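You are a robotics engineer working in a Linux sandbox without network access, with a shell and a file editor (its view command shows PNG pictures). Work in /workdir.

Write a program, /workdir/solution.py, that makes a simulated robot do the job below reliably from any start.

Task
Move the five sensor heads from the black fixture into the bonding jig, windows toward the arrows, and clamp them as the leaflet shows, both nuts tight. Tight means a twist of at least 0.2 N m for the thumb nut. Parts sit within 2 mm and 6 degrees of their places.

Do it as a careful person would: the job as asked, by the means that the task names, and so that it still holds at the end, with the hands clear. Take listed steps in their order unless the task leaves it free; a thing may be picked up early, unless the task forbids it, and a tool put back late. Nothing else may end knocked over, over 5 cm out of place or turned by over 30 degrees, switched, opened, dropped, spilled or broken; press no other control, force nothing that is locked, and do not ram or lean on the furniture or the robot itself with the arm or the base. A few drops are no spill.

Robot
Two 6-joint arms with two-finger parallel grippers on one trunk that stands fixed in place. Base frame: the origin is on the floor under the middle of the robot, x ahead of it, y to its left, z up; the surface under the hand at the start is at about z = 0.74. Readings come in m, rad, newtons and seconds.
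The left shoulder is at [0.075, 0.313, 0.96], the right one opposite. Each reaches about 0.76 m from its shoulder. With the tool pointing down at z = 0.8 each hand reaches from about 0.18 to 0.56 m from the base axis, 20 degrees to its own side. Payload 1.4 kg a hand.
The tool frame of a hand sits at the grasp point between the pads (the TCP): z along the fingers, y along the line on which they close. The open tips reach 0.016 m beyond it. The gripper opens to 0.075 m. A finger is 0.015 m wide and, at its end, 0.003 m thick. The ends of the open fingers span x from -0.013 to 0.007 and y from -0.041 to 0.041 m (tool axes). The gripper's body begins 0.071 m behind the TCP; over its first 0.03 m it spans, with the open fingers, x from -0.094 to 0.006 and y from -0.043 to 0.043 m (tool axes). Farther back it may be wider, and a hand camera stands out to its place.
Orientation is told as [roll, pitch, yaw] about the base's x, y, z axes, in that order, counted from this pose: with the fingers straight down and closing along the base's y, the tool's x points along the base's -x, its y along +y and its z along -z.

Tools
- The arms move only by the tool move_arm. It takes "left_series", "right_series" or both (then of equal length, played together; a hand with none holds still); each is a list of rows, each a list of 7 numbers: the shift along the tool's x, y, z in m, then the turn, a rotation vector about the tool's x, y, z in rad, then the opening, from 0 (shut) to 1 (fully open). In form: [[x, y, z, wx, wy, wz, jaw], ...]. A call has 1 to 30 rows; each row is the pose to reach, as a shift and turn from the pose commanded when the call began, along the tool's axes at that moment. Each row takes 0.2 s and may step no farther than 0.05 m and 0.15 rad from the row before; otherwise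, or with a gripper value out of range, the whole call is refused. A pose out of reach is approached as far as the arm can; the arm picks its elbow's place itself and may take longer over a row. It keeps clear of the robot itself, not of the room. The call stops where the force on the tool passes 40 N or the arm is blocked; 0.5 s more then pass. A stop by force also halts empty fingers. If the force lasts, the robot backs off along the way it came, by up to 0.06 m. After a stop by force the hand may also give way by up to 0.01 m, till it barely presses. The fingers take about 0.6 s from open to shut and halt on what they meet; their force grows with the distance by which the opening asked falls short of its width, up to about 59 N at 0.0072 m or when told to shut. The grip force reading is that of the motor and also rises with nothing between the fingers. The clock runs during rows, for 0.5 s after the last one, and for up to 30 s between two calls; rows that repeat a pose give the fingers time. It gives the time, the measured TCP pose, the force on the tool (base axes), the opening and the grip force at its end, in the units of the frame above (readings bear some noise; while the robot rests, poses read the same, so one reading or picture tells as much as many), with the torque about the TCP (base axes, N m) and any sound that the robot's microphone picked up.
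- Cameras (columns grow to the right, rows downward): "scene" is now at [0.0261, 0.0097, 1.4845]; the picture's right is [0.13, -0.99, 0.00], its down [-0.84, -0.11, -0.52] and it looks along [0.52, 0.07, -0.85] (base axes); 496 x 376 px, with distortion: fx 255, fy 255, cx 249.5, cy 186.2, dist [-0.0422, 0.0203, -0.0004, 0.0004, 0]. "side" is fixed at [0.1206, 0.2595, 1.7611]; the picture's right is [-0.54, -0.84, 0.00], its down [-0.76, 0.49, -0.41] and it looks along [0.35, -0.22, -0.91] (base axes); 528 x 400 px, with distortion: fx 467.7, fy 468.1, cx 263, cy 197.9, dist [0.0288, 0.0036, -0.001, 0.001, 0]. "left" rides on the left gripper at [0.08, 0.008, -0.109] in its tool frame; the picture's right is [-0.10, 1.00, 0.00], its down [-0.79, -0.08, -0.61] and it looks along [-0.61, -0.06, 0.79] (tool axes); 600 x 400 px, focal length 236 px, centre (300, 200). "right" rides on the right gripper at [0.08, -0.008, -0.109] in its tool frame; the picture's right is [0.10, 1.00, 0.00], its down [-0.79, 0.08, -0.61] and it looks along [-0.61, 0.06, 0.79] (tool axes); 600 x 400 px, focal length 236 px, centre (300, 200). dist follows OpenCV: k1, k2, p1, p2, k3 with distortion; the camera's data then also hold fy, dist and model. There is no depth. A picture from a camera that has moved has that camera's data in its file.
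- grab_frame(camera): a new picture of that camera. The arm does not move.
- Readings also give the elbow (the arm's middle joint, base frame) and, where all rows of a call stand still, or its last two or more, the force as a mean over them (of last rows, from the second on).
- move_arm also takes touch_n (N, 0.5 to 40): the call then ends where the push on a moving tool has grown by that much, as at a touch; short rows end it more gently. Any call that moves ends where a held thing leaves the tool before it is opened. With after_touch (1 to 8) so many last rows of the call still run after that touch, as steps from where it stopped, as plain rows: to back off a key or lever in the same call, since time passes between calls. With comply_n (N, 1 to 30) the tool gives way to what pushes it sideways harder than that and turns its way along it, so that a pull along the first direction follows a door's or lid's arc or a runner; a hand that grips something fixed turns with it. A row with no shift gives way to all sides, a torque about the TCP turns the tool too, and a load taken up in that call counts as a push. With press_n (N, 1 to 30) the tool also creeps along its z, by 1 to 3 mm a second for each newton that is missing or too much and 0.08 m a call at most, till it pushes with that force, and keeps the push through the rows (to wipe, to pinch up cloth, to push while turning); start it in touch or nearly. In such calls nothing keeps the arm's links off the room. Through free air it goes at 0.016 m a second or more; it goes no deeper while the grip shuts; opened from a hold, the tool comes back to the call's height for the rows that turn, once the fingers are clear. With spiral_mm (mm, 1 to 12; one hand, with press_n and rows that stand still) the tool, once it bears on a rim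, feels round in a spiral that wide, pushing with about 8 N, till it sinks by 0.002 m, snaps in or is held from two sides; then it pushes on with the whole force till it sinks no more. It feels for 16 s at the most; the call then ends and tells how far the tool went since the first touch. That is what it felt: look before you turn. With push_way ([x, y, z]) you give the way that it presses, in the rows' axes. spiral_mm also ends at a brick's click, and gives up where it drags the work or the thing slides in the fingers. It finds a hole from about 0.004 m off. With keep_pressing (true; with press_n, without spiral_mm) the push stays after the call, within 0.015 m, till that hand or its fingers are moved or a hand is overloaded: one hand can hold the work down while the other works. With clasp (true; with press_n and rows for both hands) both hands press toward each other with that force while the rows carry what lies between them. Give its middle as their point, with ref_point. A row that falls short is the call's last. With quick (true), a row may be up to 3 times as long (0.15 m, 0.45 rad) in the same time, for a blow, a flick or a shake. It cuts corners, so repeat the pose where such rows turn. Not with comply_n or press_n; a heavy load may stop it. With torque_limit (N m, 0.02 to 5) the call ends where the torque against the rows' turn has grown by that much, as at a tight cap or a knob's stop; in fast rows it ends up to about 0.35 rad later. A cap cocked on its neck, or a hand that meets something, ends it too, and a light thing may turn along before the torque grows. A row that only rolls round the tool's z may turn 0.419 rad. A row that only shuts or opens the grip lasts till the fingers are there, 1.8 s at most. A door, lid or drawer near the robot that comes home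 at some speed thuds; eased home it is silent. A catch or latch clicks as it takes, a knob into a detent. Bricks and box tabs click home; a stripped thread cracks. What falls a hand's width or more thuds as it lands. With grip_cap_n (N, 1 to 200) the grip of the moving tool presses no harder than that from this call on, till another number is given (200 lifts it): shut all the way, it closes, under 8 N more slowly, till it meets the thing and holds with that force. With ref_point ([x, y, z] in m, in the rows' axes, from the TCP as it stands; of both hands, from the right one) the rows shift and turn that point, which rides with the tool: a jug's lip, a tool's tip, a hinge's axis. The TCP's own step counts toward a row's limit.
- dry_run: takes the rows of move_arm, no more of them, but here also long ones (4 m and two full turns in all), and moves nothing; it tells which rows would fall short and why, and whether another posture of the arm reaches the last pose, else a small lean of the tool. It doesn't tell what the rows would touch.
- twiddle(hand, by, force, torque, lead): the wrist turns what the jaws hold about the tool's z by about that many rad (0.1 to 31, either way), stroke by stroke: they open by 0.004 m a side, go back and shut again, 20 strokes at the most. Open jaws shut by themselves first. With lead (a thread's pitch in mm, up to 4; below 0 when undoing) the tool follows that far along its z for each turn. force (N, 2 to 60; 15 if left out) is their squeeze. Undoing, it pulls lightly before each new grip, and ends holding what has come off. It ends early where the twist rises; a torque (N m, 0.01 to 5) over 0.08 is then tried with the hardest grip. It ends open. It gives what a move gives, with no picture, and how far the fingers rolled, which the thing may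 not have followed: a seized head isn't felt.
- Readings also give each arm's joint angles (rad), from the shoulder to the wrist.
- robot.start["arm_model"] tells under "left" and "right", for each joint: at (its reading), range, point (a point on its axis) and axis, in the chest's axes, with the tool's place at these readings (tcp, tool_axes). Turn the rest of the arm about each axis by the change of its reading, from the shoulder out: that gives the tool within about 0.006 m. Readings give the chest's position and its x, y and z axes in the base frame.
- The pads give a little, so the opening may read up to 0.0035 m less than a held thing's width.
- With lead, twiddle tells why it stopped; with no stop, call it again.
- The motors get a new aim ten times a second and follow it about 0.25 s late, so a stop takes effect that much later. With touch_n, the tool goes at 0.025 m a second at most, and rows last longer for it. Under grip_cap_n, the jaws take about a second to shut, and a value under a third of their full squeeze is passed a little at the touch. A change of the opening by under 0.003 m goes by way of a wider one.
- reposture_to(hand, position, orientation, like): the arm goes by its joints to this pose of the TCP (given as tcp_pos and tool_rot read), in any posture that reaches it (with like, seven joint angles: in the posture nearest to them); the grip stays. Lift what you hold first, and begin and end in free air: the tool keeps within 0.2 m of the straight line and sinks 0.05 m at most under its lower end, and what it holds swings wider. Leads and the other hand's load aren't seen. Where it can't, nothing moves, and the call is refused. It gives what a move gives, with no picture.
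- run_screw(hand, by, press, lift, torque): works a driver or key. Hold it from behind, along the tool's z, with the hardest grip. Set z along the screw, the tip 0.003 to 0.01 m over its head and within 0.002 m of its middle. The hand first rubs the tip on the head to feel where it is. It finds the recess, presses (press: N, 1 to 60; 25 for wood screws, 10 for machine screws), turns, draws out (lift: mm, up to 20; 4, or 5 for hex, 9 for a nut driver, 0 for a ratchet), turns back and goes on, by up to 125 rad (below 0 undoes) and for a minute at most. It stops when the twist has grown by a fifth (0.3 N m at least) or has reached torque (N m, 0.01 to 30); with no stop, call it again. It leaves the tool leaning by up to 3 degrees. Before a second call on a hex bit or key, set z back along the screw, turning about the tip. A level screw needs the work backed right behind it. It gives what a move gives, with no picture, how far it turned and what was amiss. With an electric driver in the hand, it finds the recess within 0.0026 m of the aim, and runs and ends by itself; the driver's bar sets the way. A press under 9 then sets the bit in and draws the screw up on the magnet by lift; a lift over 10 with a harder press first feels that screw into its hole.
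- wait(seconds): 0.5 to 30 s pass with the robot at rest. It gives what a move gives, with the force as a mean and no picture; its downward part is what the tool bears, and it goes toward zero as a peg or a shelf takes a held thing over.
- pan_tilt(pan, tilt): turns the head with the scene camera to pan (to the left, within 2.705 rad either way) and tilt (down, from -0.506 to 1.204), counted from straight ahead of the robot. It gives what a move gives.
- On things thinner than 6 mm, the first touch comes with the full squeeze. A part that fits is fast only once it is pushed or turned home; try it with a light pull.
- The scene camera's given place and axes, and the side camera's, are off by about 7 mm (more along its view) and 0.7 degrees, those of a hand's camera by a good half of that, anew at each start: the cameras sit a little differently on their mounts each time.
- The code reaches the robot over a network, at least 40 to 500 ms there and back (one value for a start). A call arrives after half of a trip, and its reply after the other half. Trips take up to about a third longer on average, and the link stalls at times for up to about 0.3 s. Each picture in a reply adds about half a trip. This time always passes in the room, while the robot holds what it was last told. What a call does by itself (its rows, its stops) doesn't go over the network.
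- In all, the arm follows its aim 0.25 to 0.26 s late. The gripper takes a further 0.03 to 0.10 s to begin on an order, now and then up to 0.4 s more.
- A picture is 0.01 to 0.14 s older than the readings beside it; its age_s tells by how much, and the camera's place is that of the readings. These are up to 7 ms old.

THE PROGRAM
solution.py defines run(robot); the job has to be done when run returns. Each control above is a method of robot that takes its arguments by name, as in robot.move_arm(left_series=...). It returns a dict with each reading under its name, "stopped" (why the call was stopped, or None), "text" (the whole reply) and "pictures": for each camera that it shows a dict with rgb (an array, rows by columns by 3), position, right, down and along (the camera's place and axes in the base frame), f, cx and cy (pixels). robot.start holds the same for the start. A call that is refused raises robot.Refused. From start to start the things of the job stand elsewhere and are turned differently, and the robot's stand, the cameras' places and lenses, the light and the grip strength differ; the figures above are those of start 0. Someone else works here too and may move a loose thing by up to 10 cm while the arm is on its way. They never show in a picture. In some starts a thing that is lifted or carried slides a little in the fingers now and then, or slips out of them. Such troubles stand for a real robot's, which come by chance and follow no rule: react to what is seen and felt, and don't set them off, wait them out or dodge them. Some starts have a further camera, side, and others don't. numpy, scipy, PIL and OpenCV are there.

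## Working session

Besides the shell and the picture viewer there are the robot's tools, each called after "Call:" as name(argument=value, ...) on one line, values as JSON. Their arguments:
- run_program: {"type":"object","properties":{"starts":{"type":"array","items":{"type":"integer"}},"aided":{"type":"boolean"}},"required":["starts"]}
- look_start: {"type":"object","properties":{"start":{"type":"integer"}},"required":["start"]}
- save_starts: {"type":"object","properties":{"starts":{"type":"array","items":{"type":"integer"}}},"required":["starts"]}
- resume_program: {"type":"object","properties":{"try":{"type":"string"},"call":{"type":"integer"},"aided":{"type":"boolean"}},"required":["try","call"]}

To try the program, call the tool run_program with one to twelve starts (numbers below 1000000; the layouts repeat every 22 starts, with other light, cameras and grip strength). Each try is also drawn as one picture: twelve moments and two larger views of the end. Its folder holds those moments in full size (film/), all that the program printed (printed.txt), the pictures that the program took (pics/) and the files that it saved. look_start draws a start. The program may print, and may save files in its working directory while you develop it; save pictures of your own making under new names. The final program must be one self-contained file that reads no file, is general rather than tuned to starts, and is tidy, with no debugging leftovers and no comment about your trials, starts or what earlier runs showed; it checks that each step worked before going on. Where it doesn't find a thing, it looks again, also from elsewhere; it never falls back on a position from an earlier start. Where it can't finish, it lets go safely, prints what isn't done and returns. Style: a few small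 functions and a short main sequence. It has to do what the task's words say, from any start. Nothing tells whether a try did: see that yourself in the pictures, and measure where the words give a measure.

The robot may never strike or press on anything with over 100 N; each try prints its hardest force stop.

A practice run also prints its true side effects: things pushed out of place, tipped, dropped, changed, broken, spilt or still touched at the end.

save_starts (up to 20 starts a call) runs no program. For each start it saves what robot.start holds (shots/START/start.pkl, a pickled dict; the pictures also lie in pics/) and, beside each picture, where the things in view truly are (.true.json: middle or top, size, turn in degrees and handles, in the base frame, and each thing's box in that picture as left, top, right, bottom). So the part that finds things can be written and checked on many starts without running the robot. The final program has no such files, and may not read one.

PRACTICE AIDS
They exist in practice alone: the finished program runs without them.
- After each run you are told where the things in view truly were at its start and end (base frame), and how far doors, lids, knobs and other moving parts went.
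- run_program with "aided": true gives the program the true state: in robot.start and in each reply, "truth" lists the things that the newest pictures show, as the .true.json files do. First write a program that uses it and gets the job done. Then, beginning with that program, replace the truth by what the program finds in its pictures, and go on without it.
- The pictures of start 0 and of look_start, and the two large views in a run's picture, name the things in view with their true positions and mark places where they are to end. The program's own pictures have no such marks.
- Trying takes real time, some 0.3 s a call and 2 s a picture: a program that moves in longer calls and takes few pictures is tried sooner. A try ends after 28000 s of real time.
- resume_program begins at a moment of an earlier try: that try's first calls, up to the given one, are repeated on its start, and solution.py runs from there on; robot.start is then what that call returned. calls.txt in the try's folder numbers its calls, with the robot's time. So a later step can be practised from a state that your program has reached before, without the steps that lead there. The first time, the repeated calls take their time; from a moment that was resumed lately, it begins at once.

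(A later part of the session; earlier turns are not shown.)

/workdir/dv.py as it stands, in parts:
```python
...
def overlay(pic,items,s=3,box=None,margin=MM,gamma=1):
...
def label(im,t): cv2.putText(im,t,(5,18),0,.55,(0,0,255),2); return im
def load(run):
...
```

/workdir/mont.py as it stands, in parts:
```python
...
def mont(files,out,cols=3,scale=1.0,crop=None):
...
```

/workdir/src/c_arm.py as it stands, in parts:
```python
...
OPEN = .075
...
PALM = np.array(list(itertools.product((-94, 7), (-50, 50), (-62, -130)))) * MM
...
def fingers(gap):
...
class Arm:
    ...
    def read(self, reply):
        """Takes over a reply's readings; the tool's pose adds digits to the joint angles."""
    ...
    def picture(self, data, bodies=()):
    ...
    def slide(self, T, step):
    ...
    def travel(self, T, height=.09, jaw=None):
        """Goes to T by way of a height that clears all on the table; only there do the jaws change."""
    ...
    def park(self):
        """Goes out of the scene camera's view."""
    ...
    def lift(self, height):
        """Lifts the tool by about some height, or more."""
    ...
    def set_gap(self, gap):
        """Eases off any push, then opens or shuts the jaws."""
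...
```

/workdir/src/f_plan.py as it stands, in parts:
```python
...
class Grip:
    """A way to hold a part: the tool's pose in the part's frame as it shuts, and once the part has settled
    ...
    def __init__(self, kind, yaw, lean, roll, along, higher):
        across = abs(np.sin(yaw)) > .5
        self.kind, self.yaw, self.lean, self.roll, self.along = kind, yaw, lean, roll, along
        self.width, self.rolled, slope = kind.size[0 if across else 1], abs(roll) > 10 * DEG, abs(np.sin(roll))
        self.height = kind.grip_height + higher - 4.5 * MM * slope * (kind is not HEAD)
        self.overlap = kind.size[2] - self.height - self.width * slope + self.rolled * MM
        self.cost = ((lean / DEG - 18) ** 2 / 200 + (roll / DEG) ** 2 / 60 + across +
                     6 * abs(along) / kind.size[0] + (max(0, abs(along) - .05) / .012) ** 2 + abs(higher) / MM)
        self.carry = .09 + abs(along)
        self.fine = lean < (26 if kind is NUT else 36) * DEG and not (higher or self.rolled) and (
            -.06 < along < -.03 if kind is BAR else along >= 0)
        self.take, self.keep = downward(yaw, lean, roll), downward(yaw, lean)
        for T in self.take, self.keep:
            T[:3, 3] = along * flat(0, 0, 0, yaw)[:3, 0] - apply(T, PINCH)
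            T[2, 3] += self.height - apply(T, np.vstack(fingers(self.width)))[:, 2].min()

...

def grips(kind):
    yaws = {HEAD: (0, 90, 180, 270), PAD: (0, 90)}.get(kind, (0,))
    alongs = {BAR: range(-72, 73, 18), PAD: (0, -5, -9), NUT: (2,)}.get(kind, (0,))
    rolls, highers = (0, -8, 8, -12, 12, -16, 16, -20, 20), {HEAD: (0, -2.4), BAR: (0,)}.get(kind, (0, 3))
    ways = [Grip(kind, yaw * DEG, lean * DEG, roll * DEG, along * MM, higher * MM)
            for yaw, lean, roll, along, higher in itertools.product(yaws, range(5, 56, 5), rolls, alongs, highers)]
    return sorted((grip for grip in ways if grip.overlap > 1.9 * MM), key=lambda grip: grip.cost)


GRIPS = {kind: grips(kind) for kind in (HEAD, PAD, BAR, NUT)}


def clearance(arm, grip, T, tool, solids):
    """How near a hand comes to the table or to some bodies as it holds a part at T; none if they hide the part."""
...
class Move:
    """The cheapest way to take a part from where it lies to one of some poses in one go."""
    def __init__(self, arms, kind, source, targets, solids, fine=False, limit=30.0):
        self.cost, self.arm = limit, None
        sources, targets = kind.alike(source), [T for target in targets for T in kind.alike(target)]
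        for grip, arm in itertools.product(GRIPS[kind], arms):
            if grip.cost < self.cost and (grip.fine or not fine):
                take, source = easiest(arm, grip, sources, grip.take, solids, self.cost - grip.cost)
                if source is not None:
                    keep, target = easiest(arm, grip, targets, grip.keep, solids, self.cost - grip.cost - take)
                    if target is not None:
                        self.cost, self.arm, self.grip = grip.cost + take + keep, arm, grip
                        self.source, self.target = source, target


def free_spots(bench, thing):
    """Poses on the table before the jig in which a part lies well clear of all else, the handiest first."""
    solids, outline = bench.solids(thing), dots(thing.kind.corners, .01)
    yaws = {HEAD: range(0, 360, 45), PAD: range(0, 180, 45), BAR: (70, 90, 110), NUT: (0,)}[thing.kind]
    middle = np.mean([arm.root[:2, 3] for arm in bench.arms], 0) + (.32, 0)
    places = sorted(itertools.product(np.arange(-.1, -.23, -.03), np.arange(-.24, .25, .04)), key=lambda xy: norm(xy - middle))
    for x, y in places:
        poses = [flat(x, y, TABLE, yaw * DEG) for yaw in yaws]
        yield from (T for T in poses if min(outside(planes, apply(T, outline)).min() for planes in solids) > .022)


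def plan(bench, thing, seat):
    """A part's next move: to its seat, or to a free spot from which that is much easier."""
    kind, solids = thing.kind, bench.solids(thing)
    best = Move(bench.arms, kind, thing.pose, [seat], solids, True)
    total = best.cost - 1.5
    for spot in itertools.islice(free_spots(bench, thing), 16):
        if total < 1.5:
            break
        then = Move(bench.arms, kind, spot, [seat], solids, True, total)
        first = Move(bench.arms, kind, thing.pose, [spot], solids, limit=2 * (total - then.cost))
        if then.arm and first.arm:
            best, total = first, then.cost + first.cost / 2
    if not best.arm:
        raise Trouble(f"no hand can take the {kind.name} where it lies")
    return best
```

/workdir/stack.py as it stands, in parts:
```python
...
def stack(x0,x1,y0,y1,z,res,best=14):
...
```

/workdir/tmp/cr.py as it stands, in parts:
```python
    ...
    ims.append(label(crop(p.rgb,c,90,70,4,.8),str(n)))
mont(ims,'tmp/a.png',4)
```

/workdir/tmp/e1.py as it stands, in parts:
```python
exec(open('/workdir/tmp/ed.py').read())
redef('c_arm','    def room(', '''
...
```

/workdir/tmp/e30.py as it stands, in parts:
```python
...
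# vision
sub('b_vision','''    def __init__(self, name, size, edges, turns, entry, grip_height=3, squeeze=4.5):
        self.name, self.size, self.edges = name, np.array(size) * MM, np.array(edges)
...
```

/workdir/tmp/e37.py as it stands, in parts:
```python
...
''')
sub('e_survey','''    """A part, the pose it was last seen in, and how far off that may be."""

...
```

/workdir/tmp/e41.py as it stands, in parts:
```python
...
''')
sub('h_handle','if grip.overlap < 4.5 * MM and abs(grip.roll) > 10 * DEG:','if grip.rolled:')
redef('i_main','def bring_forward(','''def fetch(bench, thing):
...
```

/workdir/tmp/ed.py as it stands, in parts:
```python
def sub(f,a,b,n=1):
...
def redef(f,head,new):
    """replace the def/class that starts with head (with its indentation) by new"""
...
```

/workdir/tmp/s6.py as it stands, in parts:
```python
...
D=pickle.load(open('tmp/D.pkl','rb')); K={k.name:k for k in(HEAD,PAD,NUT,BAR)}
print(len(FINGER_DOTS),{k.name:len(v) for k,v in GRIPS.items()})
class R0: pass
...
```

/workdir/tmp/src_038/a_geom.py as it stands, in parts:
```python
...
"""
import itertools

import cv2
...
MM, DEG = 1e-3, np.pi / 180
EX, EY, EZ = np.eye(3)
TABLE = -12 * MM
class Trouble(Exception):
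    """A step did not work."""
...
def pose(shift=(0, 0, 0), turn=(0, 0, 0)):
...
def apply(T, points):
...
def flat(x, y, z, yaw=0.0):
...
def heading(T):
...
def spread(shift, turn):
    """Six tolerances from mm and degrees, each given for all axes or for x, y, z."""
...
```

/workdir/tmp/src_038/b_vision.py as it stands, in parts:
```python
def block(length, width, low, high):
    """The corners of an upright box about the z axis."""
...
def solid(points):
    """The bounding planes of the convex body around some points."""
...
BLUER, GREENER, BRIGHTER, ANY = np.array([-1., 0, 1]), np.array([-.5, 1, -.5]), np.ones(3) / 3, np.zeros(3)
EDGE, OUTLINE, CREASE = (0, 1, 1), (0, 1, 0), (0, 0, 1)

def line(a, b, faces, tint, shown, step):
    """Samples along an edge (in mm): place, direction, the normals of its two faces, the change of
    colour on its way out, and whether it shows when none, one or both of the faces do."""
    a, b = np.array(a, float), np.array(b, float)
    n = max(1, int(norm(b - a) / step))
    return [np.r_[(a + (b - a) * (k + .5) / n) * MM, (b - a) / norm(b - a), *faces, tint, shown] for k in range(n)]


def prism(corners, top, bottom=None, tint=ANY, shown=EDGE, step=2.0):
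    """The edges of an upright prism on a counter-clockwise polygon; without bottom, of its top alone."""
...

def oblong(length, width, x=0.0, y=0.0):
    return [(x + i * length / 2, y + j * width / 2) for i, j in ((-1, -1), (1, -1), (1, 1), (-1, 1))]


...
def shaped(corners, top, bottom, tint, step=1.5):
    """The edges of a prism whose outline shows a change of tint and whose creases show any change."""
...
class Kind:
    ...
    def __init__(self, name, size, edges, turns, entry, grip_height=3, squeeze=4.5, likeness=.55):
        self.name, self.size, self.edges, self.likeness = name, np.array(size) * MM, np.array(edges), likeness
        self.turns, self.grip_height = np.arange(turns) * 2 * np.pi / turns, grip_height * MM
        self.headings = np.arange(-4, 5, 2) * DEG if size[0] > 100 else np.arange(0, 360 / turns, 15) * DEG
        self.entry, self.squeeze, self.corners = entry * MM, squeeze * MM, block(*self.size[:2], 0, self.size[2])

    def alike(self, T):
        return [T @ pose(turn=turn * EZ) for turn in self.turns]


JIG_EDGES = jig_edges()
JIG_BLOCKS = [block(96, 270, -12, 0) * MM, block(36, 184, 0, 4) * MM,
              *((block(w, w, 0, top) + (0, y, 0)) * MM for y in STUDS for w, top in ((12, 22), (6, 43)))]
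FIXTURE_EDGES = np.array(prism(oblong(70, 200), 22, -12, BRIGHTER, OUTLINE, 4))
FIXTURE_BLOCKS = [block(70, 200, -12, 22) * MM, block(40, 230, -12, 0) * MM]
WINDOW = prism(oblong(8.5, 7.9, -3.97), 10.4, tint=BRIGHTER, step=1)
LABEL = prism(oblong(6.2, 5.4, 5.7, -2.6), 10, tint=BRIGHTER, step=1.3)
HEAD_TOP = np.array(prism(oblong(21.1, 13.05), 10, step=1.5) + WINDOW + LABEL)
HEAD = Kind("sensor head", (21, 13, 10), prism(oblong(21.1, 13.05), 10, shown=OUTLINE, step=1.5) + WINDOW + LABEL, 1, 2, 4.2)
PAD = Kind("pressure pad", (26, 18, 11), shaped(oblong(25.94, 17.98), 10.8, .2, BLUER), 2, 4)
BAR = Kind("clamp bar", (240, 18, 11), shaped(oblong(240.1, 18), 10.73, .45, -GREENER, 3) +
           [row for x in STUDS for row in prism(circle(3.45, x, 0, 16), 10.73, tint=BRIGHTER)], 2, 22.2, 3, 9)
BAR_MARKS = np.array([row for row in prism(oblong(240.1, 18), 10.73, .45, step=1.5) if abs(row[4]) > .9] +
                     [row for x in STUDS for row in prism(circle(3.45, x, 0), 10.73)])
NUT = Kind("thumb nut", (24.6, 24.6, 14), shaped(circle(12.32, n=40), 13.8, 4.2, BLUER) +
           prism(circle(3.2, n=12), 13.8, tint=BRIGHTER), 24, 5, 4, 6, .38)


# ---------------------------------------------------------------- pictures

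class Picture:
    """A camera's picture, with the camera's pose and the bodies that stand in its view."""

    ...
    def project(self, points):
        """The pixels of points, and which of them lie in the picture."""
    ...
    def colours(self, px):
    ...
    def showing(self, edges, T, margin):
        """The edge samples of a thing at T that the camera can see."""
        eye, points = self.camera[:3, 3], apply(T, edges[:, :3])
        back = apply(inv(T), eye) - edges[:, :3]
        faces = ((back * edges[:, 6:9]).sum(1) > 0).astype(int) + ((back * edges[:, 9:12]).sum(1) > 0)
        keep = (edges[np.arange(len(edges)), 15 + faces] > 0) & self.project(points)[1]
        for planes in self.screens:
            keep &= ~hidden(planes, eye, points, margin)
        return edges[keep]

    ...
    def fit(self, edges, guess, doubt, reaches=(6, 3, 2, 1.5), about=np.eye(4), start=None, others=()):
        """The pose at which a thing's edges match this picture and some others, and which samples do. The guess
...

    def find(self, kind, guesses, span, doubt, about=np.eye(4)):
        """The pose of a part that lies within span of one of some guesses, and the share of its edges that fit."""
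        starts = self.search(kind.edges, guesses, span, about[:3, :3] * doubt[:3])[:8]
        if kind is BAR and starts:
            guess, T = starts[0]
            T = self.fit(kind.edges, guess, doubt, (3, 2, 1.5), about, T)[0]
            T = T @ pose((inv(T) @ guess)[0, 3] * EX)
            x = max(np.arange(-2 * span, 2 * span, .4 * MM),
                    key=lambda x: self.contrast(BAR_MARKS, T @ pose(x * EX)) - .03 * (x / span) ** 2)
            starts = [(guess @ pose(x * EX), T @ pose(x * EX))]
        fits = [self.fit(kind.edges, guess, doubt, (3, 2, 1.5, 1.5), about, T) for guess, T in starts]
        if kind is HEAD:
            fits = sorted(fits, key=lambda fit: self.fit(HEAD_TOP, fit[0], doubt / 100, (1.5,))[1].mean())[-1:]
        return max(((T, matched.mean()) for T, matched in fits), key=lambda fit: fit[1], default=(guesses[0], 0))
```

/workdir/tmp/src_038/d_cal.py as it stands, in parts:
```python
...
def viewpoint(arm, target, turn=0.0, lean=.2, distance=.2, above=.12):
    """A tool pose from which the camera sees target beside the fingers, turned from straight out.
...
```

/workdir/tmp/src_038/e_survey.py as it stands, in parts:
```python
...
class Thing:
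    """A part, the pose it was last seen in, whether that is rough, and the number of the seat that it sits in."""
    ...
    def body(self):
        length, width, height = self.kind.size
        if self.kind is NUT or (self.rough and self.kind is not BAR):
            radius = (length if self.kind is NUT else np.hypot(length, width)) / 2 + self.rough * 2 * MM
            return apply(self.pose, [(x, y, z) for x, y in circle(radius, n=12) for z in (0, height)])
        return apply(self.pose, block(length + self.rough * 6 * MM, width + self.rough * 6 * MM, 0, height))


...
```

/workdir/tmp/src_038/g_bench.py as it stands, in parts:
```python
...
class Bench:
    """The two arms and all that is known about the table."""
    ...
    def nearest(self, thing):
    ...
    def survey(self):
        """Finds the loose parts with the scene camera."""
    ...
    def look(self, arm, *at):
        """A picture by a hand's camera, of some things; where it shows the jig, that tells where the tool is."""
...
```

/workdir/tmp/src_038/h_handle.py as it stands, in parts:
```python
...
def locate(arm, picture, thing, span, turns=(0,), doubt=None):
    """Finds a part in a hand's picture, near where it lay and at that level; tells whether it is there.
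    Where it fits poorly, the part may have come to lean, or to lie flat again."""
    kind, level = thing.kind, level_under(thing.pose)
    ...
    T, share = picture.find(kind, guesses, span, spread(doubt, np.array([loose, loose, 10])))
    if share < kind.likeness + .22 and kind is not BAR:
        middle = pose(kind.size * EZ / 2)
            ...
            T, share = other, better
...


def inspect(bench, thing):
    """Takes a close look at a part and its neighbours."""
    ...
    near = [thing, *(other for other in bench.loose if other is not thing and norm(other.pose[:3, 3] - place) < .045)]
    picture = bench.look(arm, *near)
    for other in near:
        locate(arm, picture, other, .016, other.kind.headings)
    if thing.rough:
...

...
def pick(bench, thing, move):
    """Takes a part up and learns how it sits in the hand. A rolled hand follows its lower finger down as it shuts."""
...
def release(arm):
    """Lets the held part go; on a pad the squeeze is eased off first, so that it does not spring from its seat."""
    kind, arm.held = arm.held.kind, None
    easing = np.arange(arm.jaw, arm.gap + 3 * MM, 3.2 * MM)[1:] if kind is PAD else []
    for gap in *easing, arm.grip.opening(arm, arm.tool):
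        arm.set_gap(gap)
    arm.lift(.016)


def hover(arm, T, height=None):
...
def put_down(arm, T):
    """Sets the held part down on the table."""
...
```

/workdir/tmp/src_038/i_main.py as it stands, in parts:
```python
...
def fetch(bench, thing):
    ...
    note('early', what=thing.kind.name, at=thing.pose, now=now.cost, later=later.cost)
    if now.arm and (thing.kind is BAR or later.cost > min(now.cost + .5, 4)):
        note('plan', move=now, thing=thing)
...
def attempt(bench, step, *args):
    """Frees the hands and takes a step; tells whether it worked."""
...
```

```bash
cd /workdir && cat > tmp/e2.py <<'E'
exec(open('/workdir/tmp/ed.py').read())
sub('a_geom','import itertools\n','import functools\nimport itertools\n')
sub('b_vision','EDGE, OUTLINE, CREASE = (0, 1, 1), (0, 1, 0), (0, 0, 1)','EDGE, OUTLINE, CREASE, MARK = (0, 1, 1, 1), (0, 1, 1, 0), (0, 0, 0, 1), (0, 1, 0, 1)')
sub('b_vision','whether it shows when none, one or both of the faces do."""','whether it shows when none, the first, the second or both of the faces do."""')
sub('b_vision',"""((back * edges[:, 6:9]).sum(1) > 0).astype(int) + ((back * edges[:, 9:12]).sum(1) > 0)""","""((back * edges[:, 6:9]).sum(1) > 0) + 2 * ((back * edges[:, 9:12]).sum(1) > 0)""")
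sub('b_vision','''def oblong(''','''def moved(edges, T):
    rows = np.array(edges)
    return np.c_[apply(T, rows[:, :3]), (rows[:, 3:12].reshape(-1, 3) @ T[:3, :3].T).reshape(-1, 9), rows[:, 12:]]


def oblong(''')
sub('b_vision','''block(*self.size[:2], 0, self.size[2])

    def alike(self, T):
        return [T @ pose(turn=turn * EZ) for turn in self.turns]
''','''block(*self.size[:2], 0, self.size[2])
        self.upright = self

    def alike(self, T):
        return [T @ pose(turn=turn * EZ) for turn in self.turns]


class Fallen(Kind):
    """A sort of part as it rests after some quarter turns about a level axis. Set down tipped over its edge,
    it falls a quarter turn back."""

    def __init__(self, upright, edges, axis, quarters):
        turn = pose(turn=quarters * np.pi / 2 * axis)
        size = np.abs(apply(turn, upright.size))
        edges = moved(edges, pose(size * EZ / 2) @ turn @ pose(-upright.size * EZ / 2))
        super().__init__(upright.name, size / MM, edges, 1 + (upright is BAR), 0, max(3, size[2] / MM - 9))
        edge, self.upright, self.axis, self.quarters = np.cross(EZ, axis) * size / 2, upright, axis, quarters
        self.tipped = pose(edge, -axis * (np.arctan2(norm(edge), size[2] / 2) + 20 * DEG)) @ pose(-edge)
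''')
sub('b_vision','10.4, tint=BRIGHTER, step=1)','10.4, tint=BRIGHTER, shown=MARK, step=1)')
sub('b_vision','10, tint=BRIGHTER, step=1.3)','10, tint=BRIGHTER, shown=MARK, step=1.3)')
sub('b_vision','''24, 5, 4, 6, .38)
''','''24, 5, 4, 6, .38)
HOLLOW = list(moved(prism(oblong(22, 14), -.2, shown=MARK, step=1.5), pose(turn=np.pi * EX)))
LIES = [(EX, 0), (EX, 1), (-EX, 1), (EY, 1), (-EY, 1), (EX, 2)]
FALLEN = {HEAD: [Fallen(HEAD, shaped(oblong(21.1, 13.05), 10, 0, ANY) + WINDOW + LABEL, *lie) for lie in LIES],
          PAD: [Fallen(PAD, [*PAD.edges, *HOLLOW], *lie) for lie in LIES],
          BAR: [Fallen(BAR, shaped(oblong(240.1, 18), 10.73, .45, -GREENER, 3), *lie) for lie in LIES[:2]], NUT: []}
''')
sub('e_survey','(self.rough and self.kind is not BAR)','(self.rough and self.kind.upright is not BAR)')
sub('f_plan','''        self.fine = lean < (26 if kind is NUT else 36) * DEG and not (higher or self.rolled) and (
            -.06 < along < -.03 if kind is BAR else along >= 0)
''','''        self.fine = not (higher or self.rolled) and (-.06 < along < -.03 if kind is BAR else along >= 0)
        if kind is kind.upright:
            self.fine &= lean < (26 if kind is NUT else 36) * DEG
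        elif kind.upright is not BAR:
            self.fine &= across == bool(kind.axis[0])
''')
redef('f_plan','def grips(','''
@functools.cache
def grips(kind):
    """All ways to hold a sort of part, the handiest first."""
    yaws = (0,) if kind.upright is BAR else range(0, 360 // len(kind.turns), 90)
    alongs = range(-72, 73, 18) if kind.upright is BAR else {PAD: (0, -5, -9), NUT: (2,)}.get(kind, (0,))
    rolls, highers = (0, -8, 8, -12, 12, -16, 16, -20, 20), {HEAD: (0, -2.4), PAD: (0, 3), NUT: (0, 3)}.get(kind, (0,))
    ways = [Grip(kind, yaw * DEG, lean * DEG, roll * DEG, along * MM, higher * MM)
            for yaw, lean, roll, along, higher in itertools.product(yaws, range(5, 56, 5), rolls, alongs, highers)]
    return sorted((grip for grip in ways if grip.overlap > 1.9 * MM), key=lambda grip: grip.cost)
''')
sub('f_plan','''GRIPS = {kind: grips(kind) for kind in (HEAD, PAD, BAR, NUT)}


''','')
sub('f_plan','GRIPS[kind]','grips(kind)')
sub('f_plan','''{HEAD: range(0, 360, 45), PAD: range(0, 180, 45), BAR: (70, 90, 110), NUT: (0,)}[thing.kind]''','''(70, 90, 110) if thing.kind.upright is BAR else range(0, 360 // len(thing.kind.turns), 45)''')
redef('f_plan','def plan(','''
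def plan(bench, thing, seat):
    """A part's next move: to its seat, or to a free spot from which that is much easier.
    A fallen part is tipped over instead."""
    kind, solids, spots = thing.kind, bench.solids(thing), list(itertools.islice(free_spots(bench, thing), 16))
    goals = [seat] if kind is kind.upright else [spot @ kind.tipped for spot in spots]
    best = Move(bench.arms, kind, thing.pose, goals, solids, True)
    total = best.cost - 1.5
    for spot in spots:
        if total < 1.5:
            break
        then = Move(bench.arms, kind, spot, goals, solids, True, total)
        first = Move(bench.arms, kind, thing.pose, [spot], solids, limit=2 * (total - then.cost))
        if then.arm and first.arm:
            best, total = first, then.cost + first.cost / 2
    if not best.arm:
        raise Trouble(f"no hand can take the {kind.name} where it lies")
    return best
''')
sub('h_handle','if share < kind.likeness + .22 and kind is not BAR:','if share < kind.likeness + .22 and kind.upright is not BAR:')
sub('h_handle','''def inspect(bench, thing):''','''def recognise(picture, thing):
    """Tells by its edges which face a part rests on."""
    def support(kind):
        guesses = [flat(*thing.pose[:3, 3], heading(thing.pose) + turn) for turn in kind.headings]
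        T, share = picture.find(kind, guesses, .016, spread(np.array([4, 4, .6]), np.array([.05, .05, 10])))
        count = len(picture.showing(kind.edges, T, MM))
        note('lie', axis=kind.axis, quarters=kind.quarters, share=share, count=count, T=T)
        return (share - .5) * count * (1 if kind.quarters else 1.2) * (share > .7 or not kind.quarters)

    best = max(FALLEN[thing.kind], key=support, default=None)
    if best and best.quarters:
        thing.kind = best


def inspect(bench, thing):''')
sub('h_handle','''    picture = bench.look(arm, *near)
''','''    picture = bench.look(arm, *near)
    recognise(picture, thing)
''')
sub('h_handle','''        arm.set_gap(gap)
    arm.lift(.016)''','''        arm.set_gap(gap)
    if kind is not kind.upright:
        arm.slide(arm.tool @ pose(-.02 * EZ), 5 * MM)
    arm.lift(.016)''')
sub('h_handle','''on a pad the squeeze is eased off first, so that it does not spring from its seat."""''','''on a pad the squeeze is eased off first, so that it does not spring from its seat.
    From a fallen part the fingers draw back along their length, so that it can tip."""''')
sub('i_main','if now.arm and (thing.kind is BAR or','if now.arm and (thing.kind.upright is BAR or')
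E
python3 tmp/e2.py && sed -i 's/{k.name:len(v) for k,v in GRIPS.items()}/0/' tmp/s6.py && cat > tmp/rec.py <<'E'
# run the lie recognition on logged inspection pictures
import sys
exec(open('dv.py').read())
K={k.name:k for k in(HEAD,PAD,NUT,BAR)}
NOTES=[]
def note(tag,**k): NOTES.append(k)
for run in sorted(glob.glob('runs/'+sys.argv[1])):
    L=load(run[5:]); seen=set()
    for i,l in enumerate(L):
        if l['tag']=='locate' and l['n'] not in seen and l['kind']!='thumb nut':
            seen.add(l['n'])
            lk=[m for m in L[max(0,i-15):i] if m['tag']=='look' and m['n']==l['n']][-1]
            nxt=[m['tag'] for m in L[i:i+14] if m['tag'] in('plan','early','skip','trouble','joint','line','depth','look')][:1]
            if lk['gap']<.07 or nxt not in(['plan'],['early'],['skip'],['trouble']): continue
            p=Picture(lk['shot'],lk['cam'],[solid(apply(lk['tool'],q)) for q in(*fingers(lk['gap']),PALM)])
            th=Thing(K[l['kind']],l['before']); NOTES.clear(); t0=time.time(); recognise(p,th)
            sc=[(k['share']-.5)*k['count'] for k in NOTES]
            ratio=max(sc[1:])/max(sc[0],1)
            if ratio>float(sys.argv[2]) or th.kind is not th.kind.upright: print(run[5:],l['n'],l['kind'].split()[-1],'%.2f'%l['share'],(l['before'][:3,3]*1000).round(),'FALLEN' if th.kind is not th.kind.upright else '',' '.join('%.2f/%d'%(k['share'],k['count']) for k in NOTES),'r%.2f %.1fs'%(ratio,time.time()-t0),flush=True)
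E
python3 tmp/rec.py 038_start96 -1
```

```text
038_start96 38 bar 0.88 [ 82. 136. -12.]  0.89/258 0.79/178 r0.50 0.7s
038_start96 63 pad 0.98 [ 156. -116.  -12.]  0.98/98 0.54/116 0.51/116 0.47/116 0.48/116 0.63/116 r0.32 4.9s
038_start96 100 pad 0.60 [122. -73. -12.] FALLEN 0.61/98 0.92/98 0.92/98 0.46/116 0.47/116 0.47/116 r3.73 4.9s
038_start96 108 pad 0.58 [122. -73. -12.] FALLEN 0.49/98 0.99/98 0.99/98 0.47/116 0.47/116 0.47/116 r48.00 5.0s
038_start96 116 pad 0.52 [122. -73. -12.] FALLEN 0.49/98 0.88/98 0.88/98 0.55/98 0.56/98 0.47/116 r37.00 4.3s
038_start96 122 pad 0.56 [122. -73. -12.] FALLEN 0.54/98 0.92/98 0.92/98 0.50/98 0.50/98 0.48/116 r10.25 5.3s
038_start96 130 head 0.94 [ 22. 208.  22.]  0.85/124 0.84/56 0.84/56 0.64/56 0.62/56 0.95/56 r0.57 4.3s
038_start96 150 head 0.76 [-152.   83.  -12.]  0.80/116 0.84/56 0.84/56 0.75/56 0.75/56 0.71/56 r0.54 4.6s
038_start96 194 head 0.85 [ 22. 249.  22.]  0.85/124 1.00/56 1.00/56 0.59/56 0.61/56 1.00/56 r0.65 5.1s
038_start96 218 head 0.75 [-157.   38.  -12.]  0.69/124 0.57/56 0.54/56 0.64/56 0.66/56 0.59/56 r0.39 4.9s
038_start96 266 head 0.88 [ 23. 287.  22.]  0.84/116 0.95/56 0.95/56 0.71/56 0.70/56 0.93/56 r0.64 4.8s
038_start96 310 head 0.93 [ 23. 326.  22.]  0.89/116 0.96/56 0.96/56 0.77/56 0.75/56 0.96/56 r0.58 4.7s
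038_start96 356 head 0.94 [ 24. 366.  22.]  0.91/116 0.96/56 0.96/56 0.71/56 0.71/56 0.96/56 r0.54 4.7s
038_start96 385 head 0.79 [-154.   38.  -12.]  0.72/124 0.57/56 0.57/56 0.64/56 0.62/56 0.54/56 r0.30 4.8s
038_start96 423 pad 0.95 [-98. -73. -12.]  0.95/98 0.36/98 0.34/98 0.35/98 0.34/116 0.58/116 r0.20 4.9s
038_start96 465 pad 0.84 [-95.  44. -12.]  0.85/98 0.34/116 0.35/116 0.34/98 0.30/116 0.47/116 r-0.09 4.8s
038_start96 512 pad 0.96 [-159. -150.  -12.]  0.97/98 0.53/116 0.52/116 0.41/116 0.41/116 0.57/116 r0.17 4.7s
038_start96 560 pad 0.59 [122. -73. -12.] FALLEN 0.58/98 0.88/98 0.88/98 0.55/98 0.54/98 0.49/116 r4.63 4.1s
038_start96 597 pad 0.52 [122. -73. -12.] FALLEN 0.50/98 0.91/98 0.91/98 0.41/116 0.41/116 0.50/116 r40.00 4.2s
038_start96 603 pad 0.57 [122. -73. -12.] FALLEN 0.50/98 0.93/98 0.91/98 0.44/98 0.41/98 0.46/116 r42.00 3.9s
038_start96 640 pad 0.71 [122. -73. -12.] FALLEN 0.53/98 0.97/98 0.97/98 0.50/98 0.50/98 0.44/116 r15.33 4.3s
038_start96 656 pad 0.74 [121. -74. -12.] FALLEN 0.58/98 0.96/98 0.96/98 0.47/98 0.47/98 0.43/116 r5.62 4.4s
038_start96 699 pad 0.50 [121. -74. -12.] FALLEN 0.47/87 0.94/98 0.94/98 0.48/98 0.47/98 0.43/116 r43.00 3.6s
038_start96 705 pad 0.57 [121. -74. -12.] FALLEN 0.53/98 0.89/98 0.88/98 0.49/98 0.49/98 0.49/116 r12.67 3.5s
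038_start96 745 pad 0.48 [122. -74. -12.] FALLEN 0.59/98 0.93/98 0.94/98 0.51/98 0.50/98 0.42/116 r4.78 3.4s
038_start96 751 pad 0.53 [121. -74. -12.] FALLEN 0.54/87 0.93/98 0.94/98 0.47/98 0.48/98 0.48/116 r12.29 3.2s
038_start96 753 pad 0.82 [-172. -401.  -12.]  0.82/98 0.40/116 0.41/116 0.39/116 0.37/116 0.45/116 r-0.19 4.3s
038_start96 779 pad 0.96 [-101.    7.  -12.]  0.96/98 0.40/116 0.41/116 0.41/116 0.40/116 0.56/116 r0.16 4.5s
038_start96 817 pad 0.53 [121. -74. -12.] FALLEN 0.49/98 0.92/98 0.92/98 0.50/98 0.50/98 0.49/116 r41.00 3.9s
038_start96 822 pad 0.32 [-159.   -3.  -12.] FALLEN 0.31/98 0.34/116 0.34/116 0.35/116 0.35/116 0.31/116 r-17.00 4.3s
038_start96 827 pad 0.42 [ -41. -297.   -8.] FALLEN 0.42/98 0.41/116 0.39/116 0.42/116 0.42/98 0.32/116 r-8.00 5.2s
038_start96 862 pad 0.51 [122. -74. -12.] FALLEN 0.51/98 0.95/98 0.95/98 0.49/98 0.48/98 0.48/116 r44.00 4.9s
038_start96 868 pad 0.51 [121. -74. -12.] FALLEN 0.51/87 0.94/98 0.94/98 0.43/98 0.43/98 0.46/116 r43.00 4.8s
038_start96 873 pad 0.29 [-159.   -3.  -12.] FALLEN 0.30/98 0.34/98 0.33/98 0.37/98 0.38/98 0.28/116 r-12.00 4.8s
038_start96 878 pad 0.38 [ -42. -297.   -8.] FALLEN 0.37/98 0.41/116 0.39/116 0.48/98 0.48/98 0.36/116 r-2.00 4.8s
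038_start96 913 pad 0.48 [122. -74. -12.] FALLEN 0.44/87 0.91/98 0.91/98 0.47/98 0.46/98 0.50/116 r40.00 4.8s
038_start96 919 pad 0.61 [122. -74. -12.] FALLEN 0.46/98 0.95/98 0.95/98 0.49/98 0.49/98 0.47/116 r44.00 4.7s
038_start96 1023 pad 0.55 [122. -74. -12.] FALLEN 0.57/87 0.91/98 0.91/98 0.47/98 0.48/98 0.47/116 r6.15 4.7s
038_start96 1035 pad 0.52 [122. -74. -12.] FALLEN 0.49/87 0.90/98 0.91/98 0.49/81 0.50/98 0.41/116 r40.00 4.7s
038_start96 1040 pad 0.29 [-159.   -3.  -12.] FALLEN 0.30/98 0.34/116 0.34/116 0.40/98 0.37/98 0.34/116 r-10.00 4.7s
038_start96 1045 pad 0.41 [ -42. -297.   -8.] FALLEN 0.41/98 0.47/116 0.46/116 0.42/98 0.42/98 0.35/116 r-4.00 4.7s
038_start96 1080 pad 0.77 [122. -74. -12.] FALLEN 0.52/98 0.91/98 0.91/98 0.51/98 0.51/98 0.41/116 r20.00 4.7s
038_start96 1100 pad 0.52 [123. -75. -12.] FALLEN 0.52/87 0.92/98 0.92/98 0.50/98 0.52/98 0.38/116 r23.09 4.6s
038_start96 1105 pad 0.36 [-159.   -3.  -12.] FALLEN 0.34/98 0.39/116 0.39/116 0.41/98 0.42/98 0.27/116 r-8.00 4.7s
038_start96 1110 pad 0.41 [ -41. -297.   -8.] FALLEN 0.40/98 0.45/116 0.45/116 0.48/98 0.48/98 0.40/116 r-2.00 3.6s
038_start96 1145 pad 0.54 [123. -75. -12.] FALLEN 0.51/87 0.96/98 0.95/98 0.50/98 0.48/98 0.39/116 r45.00 3.6s
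038_start96 1151 pad 0.55 [123. -75. -12.] FALLEN 0.56/87 0.92/98 0.93/98 0.51/98 0.52/98 0.42/116 r7.64 4.0s
038_start96 1188 pad 0.51 [123. -75. -12.] FALLEN 0.50/98 0.88/98 0.88/98 0.51/98 0.53/98 0.41/116 r37.00 4.3s
038_start96 1194 pad 0.54 [123. -75. -12.] FALLEN 0.54/98 0.96/98 0.96/98 0.51/98 0.52/98 0.44/116 r11.25 4.5s
038_start96 1199 pad 0.32 [-159.   -3.  -12.] FALLEN 0.30/98 0.39/98 0.39/116 0.37/98 0.37/98 0.29/116 r-11.00 4.6s
038_start96 1204 pad 0.43 [ -41. -297.   -8.] FALLEN 0.36/98 0.42/98 0.41/98 0.44/98 0.44/98 0.35/116 r-5.44 4.5s
038_start96 1239 pad 0.72 [123. -75. -12.] FALLEN 0.49/98 0.94/98 0.94/98 0.50/98 0.49/98 0.39/116 r43.00 4.6s
038_start96 1264 pad 0.50 [123. -75. -12.] FALLEN 0.47/87 0.91/98 0.90/98 0.47/98 0.47/98 0.46/116 r40.00 4.6s
038_start96 1269 pad 0.32 [-159.   -3.  -12.] FALLEN 0.32/98 0.37/116 0.38/116 0.40/98 0.40/98 0.30/116 r-10.00 4.6s
038_start96 1274 pad 0.36 [ -42. -297.   -8.] FALLEN 0.37/98 0.43/116 0.42/116 0.37/98 0.41/98 0.30/116 r-8.00 4.5s
038_start96 1309 pad 0.71 [123. -75. -12.] FALLEN 0.51/87 0.91/98 0.91/98 0.49/98 0.50/98 0.42/116 r40.00 4.4s
038_start96 1315 pad 0.57 [123. -75. -12.] FALLEN 0.52/87 0.88/98 0.88/98 0.47/98 0.48/98 0.48/116 r24.67 4.5s
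038_start96 1384 pad 0.57 [112. -78. -12.] FALLEN 0.57/98 0.85/116 0.86/116 0.81/116 0.83/116 0.33/116 r6.00 4.6s
```

```bash
cd /workdir && cat > tmp/e3.py <<'E'
exec(open('/workdir/tmp/ed.py').read())
sub('b_vision','''        return max(((T, matched.mean()) for T, matched in fits), key=lambda fit: fit[1], default=(guesses[0], 0))''',
'''        T, matched = max(fits, key=lambda fit: (fit[1] - .5).sum(), default=(guesses[0], np.zeros(1)))
        return T, matched.mean()''')
sub('h_handle','''(share - .5) * count * (1 if kind.quarters else 1.2) * (share > .7 or not kind.quarters)''','''max(0, share - .5) * count * (share > .7 if kind.quarters else 1.2)''')
E
python3 tmp/e3.py; cat > tmp/r2.py <<'E'
exec(open('dv.py').read())
L=load('038_start96'); ims=[]
for n in (100,102,108,110,650,661):
    l=[l for l in L if l['n']==n and l['tag']=='locate'][0]; p=Picture(l['shot'],l['cam']); k=FALLEN[PAD][1]
    res=[]
    for h in np.arange(0,360,15)*DEG:
        T,s=p.find(k,[flat(*l['T'][:2,3],TABLE,h)],.016,spread(np.array([4,4,.6]),np.array([.05,.05,10]))); res.append(((s-.5)*len(p.showing(k.edges,T,MM)),s,len(p.showing(k.edges,T,MM)),T))
    res.sort(key=lambda r:-r[0]); print(n,[(round(r[1],2),r[2],round(heading(r[3])/DEG)) for r in res[:5]])
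    T=[r for r in res if r[2]>105][0][3]
    ims.append(label(overlay(p,[(k.edges,T)],6,(80,60),gamma=.8),str(n)))
mont(ims,'tmp/a.png',3)
E
python3 tmp/r2.py
```

```text
100 [(np.float64(0.9), 98, -33), (np.float64(0.87), 98, -35), (np.float64(0.66), 116, 141), (np.float64(0.66), 116, 145), (np.float64(0.65), 116, 151)]
102 [(np.float64(0.93), 98, -35), (np.float64(0.91), 98, -34), (np.float64(0.91), 98, -29), (np.float64(0.72), 116, 143), (np.float64(0.71), 116, 142)]
108 [(np.float64(0.99), 98, -33), (np.float64(0.92), 98, -35), (np.float64(0.77), 116, 141), (np.float64(0.72), 116, 144), (np.float64(0.73), 98, -30)]
110 [(np.float64(0.94), 98, -36), (np.float64(0.91), 98, -35), (np.float64(0.67), 116, 135), (np.float64(0.67), 116, 142), (np.float64(0.58), 98, -76)]
650 [(np.float64(0.96), 98, -30), (np.float64(0.86), 98, -24), (np.float64(0.71), 116, 147), (np.float64(0.64), 116, 139), (np.float64(0.63), 98, -48)]
661 [(np.float64(0.98), 87, -29), (np.float64(0.84), 116, 148), (np.float64(0.68), 116, 158), (np.float64(0.65), 98, -40), (np.float64(0.63), 98, -16)]
```

View /workdir/tmp/a.png

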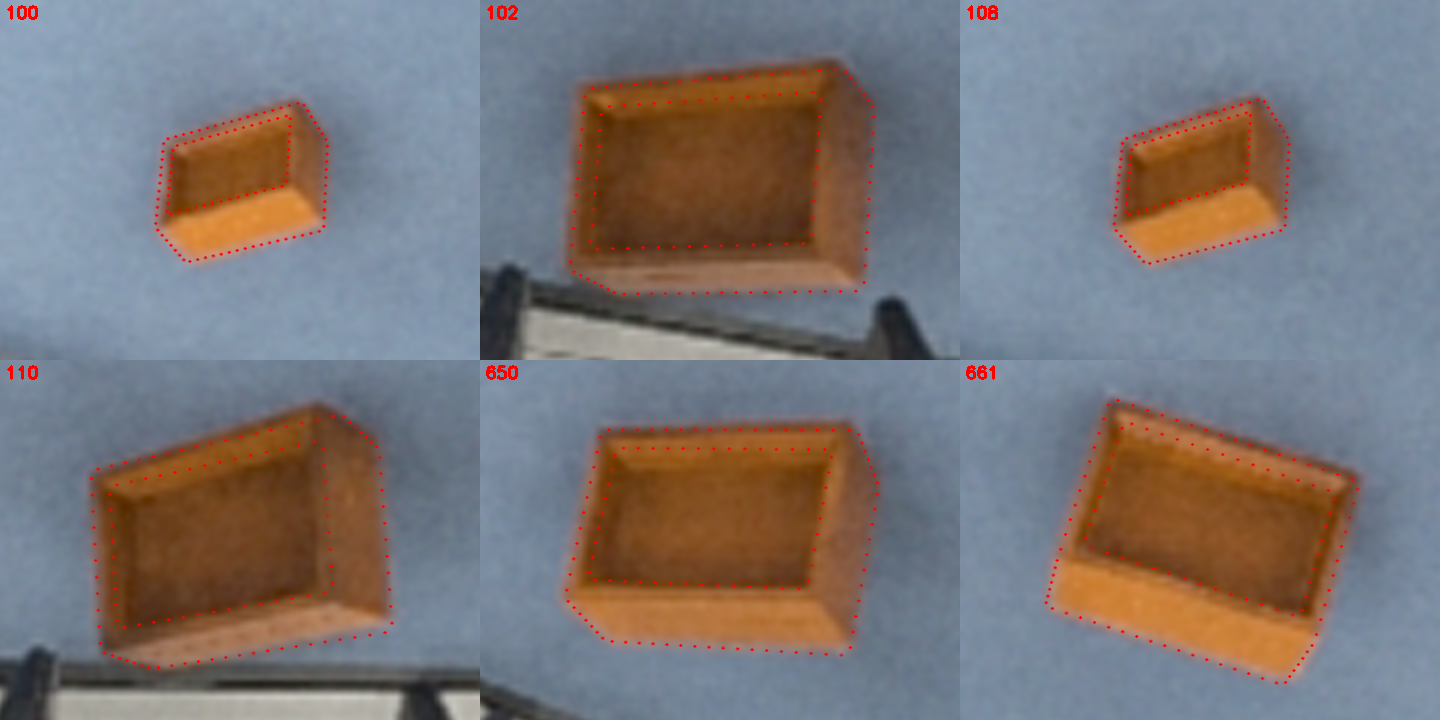

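```bash
cd /workdir && cp tmp/src_038/b_vision.py src/b_vision.py && cat > tmp/e4.py <<'E'
exec(open('/workdir/tmp/ed.py').read())
sub('b_vision','''block(*self.size[:2], 0, self.size[2])

    def alike(self, T):
        return [T @ pose(turn=turn * EZ) for turn in self.turns]
''','''block(*self.size[:2], 0, self.size[2])
        self.upright = self

    def alike(self, T):
        return [T @ pose(turn=turn * EZ) for turn in self.turns]


class Fallen(Kind):
    """A sort of part as it rests after some quarter turns about a level axis. Set down tipped over its edge,
    it falls a quarter turn back."""

    def __init__(self, upright, tint, axis, quarters):
        turn = pose(turn=quarters * np.pi / 2 * axis)
        size = np.abs(apply(turn, upright.size)) / MM
        edges = shaped(oblong(*size[:2]), size[2] - .2, .2, tint)
        super().__init__(upright.name, size, edges, 1 + (upright is BAR), 0, max(3, size[2] - 9))
        self.upright, self.axis, self.top, self.headings = upright, axis, apply(turn, EZ).round(), (0,)
        edge = np.cross(EZ, axis) * self.size / 2
        self.tipped = pose(edge, -axis * (np.arctan2(norm(edge), self.size[2] / 2) + 20 * DEG)) @ pose(-edge)
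''')
sub('b_vision','''24, 5, 4, 6, .38)
''','''24, 5, 4, 6, .38)
FALLEN = {kind: [Fallen(kind, tint, *lie) for lie in ((EX, 1), (EX, 2), (EY, 1))[:count]]
          for kind, tint, count in ((HEAD, ANY, 3), (PAD, BLUER, 3), (BAR, -GREENER, 1))}
''')
sub('b_vision','''    def find(self, kind''','''    def mottling(self, kind, T, normal):
        """How much the brightness varies over one face of a part."""
        grid = np.stack(np.meshgrid(*[np.linspace(-1, 1, 9)] * 3), -1) * (kind.size / 2 - 1.8 * MM) * (normal == 0)
        px = self.project(apply(T, grid.reshape(1, -1, 3) + (normal + EZ) * kind.size / 2))[0]
        return (np.log(self.colours(px) + 12) @ BRIGHTER).std()

    def find(self, kind''')
redef('h_handle','def recognise(','''
def recognise(picture, thing):
    """Tells whether a part has fallen over, and onto which face. A head's top is mottled, and a pad's hollow underside."""
    def fit(kind):
        turns = np.arange(0, 180, 15) * DEG if kind is not upright and upright is not BAR else upright.headings
        guesses = [flat(*thing.pose[:3, 3], heading(thing.pose) + turn) for turn in turns]
        T, share = picture.find(kind, guesses, .016, spread(np.array([4, 4, .6]), np.array([.05, .05, 10])))
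        facing = np.sign((apply(inv(T), picture.camera[:3, 3]) - kind.size * EZ / 2) @ getattr(kind, 'top', EZ))
        note('lie', share=share, T=T, facing=facing, mottling=picture.mottling(kind, T, facing * getattr(kind, 'top', EZ)))
        return share, T, kind

    upright = thing.kind
    fits = [fit(kind) for kind in (upright, *FALLEN.get(upright, ()))]
''')
E
python3 tmp/e4.py; python3 - <<'E'
import pickle
L=pickle.load(open('/workdir/runs/038_start96/log.pkl','rb'))
for l in L:
    if l['tag']=='call' and l['n']==100: print([t for t in l['r']['truth'] if t.get('tilt')])
E
cat > tmp/probe_fall.py <<'E'
# lays parts on their sides, ends and tops, and takes pictures of them
def tip_of(kind, axis, extra=22):
    edge = np.cross(EZ, axis) * kind.size / 2
    return pose(edge, -axis * (np.arctan2(norm(edge), kind.size[2] / 2) + extra * DEG)) @ pose(-edge)
def lay(bench, thing, axis):
    kind = thing.kind
    spots = list(itertools.islice(free_spots(bench, thing), 24))
    keep = list(grips(kind)); grips(kind)[:] = [g for g in keep if (abs(np.sin(g.yaw)) > .5) == bool(axis[0]) and not g.rolled and g.along == 0]
    m = Move(bench.arms, kind, thing.pose, [s @ tip_of(kind, a) for s in spots for a in (axis, -axis)], bench.solids(thing))
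    grips(kind)[:] = keep
    if not m.arm: raise Trouble('no lay')
    note('plan', move=m, thing=thing); pick(bench, thing, m); put_down(m.arm, m.target)
    return m.target[:2, 3]
def near(bench, xy):
    bench.survey()
    t = min(bench.loose, key=lambda t: norm(t.pose[:2, 3] - xy))
    print('survey', t.kind.name, (t.pose[:2, 3] * 1000).round(), 'aim', (xy * 1000).round(), [(t['name'][-4:], np.round(t['centre'], 3).tolist(), t['tilt']) for t in bench.robot.truth if t.get('tilt')])
    return t
def views(bench, xy, name):
    for arm in bench.arms:
        arm.other.park()
        for turn, lean, d in (0, .1, .19), (.6, .4, .15), (-.6, .4, .15):
            arm.travel(viewpoint(arm, np.r_[xy, TABLE], turn, lean, d, .2), jaw=OPEN)
            p = bench.look(arm, *bench.loose); note('view', name=name, xy=xy, cam=p.camera)
def to_front(bench, kind):
    bench.survey()
    t = min((t for t in bench.loose if t.kind is kind and t.pose[0, 3] < .06 and (kind is not HEAD or t.pose[2, 3] > 0) and not any(norm(t.pose[:2, 3] - d) < .025 for d in DONE)), key=lambda t: norm(t.pose[:2, 3] - (-.15, 0)))
    inspect(bench, t)
    if kind is HEAD or norm(t.pose[:2, 3] - (-.15, 0)) > .15:
        m = Move(bench.arms, kind, t.pose, list(itertools.islice(free_spots(bench, t), 8)), bench.solids(t))
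        note('plan', move=m, thing=t); pick(bench, t, m); put_down(m.arm, m.target)
        t = near(bench, m.target[:2, 3]); t.kind = kind; inspect(bench, t)
    return t
DONE = []
def one(bench, kind, axis, twice):
    xy = lay(bench, to_front(bench, kind), axis)
    t = near(bench, xy)
    if twice:
        views(bench, xy, kind.name + ' side')
        arm = bench.nearest(t); arm.other.park(); arm.travel(viewpoint(arm, np.r_[xy, TABLE], 0, .3, .15, .2), jaw=OPEN)
        p = bench.look(arm, *bench.loose); t.kind = FALLEN[kind][0]; t.pose = flat(*(t.pose[:2, 3] if norm(t.pose[:2, 3] - xy) < .03 else xy), TABLE)
        print('side found', locate(arm, p, t, .016, np.arange(0, 180, 15) * DEG))
        xy = lay(bench, t, EX); t = near(bench, xy)
    DONE.append(xy); views(bench, xy, kind.name + (' twice' if twice else ' side' if axis[0] else ' end'))
def run(robot):
    bench = Bench(robot)
    for args in (PAD, EX, True), (HEAD, EX, True), (PAD, EX, True), (HEAD, EX, True):
        attempt(bench, one, *args)
    bench.survey(); note('mark', bench=bench)
E
python3 mk.py tmp/probe_fall.py harness.py
```

```text
[{'name': 'pressure pad', 'centre': [0.669, -0.074, 0.749], 'size': [0.026, 0.018, 0.011], 'yaw': 145.0, 'tilt': 90, 'foot_top_z': [0.74, 0.758]}]
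1639 lines
```

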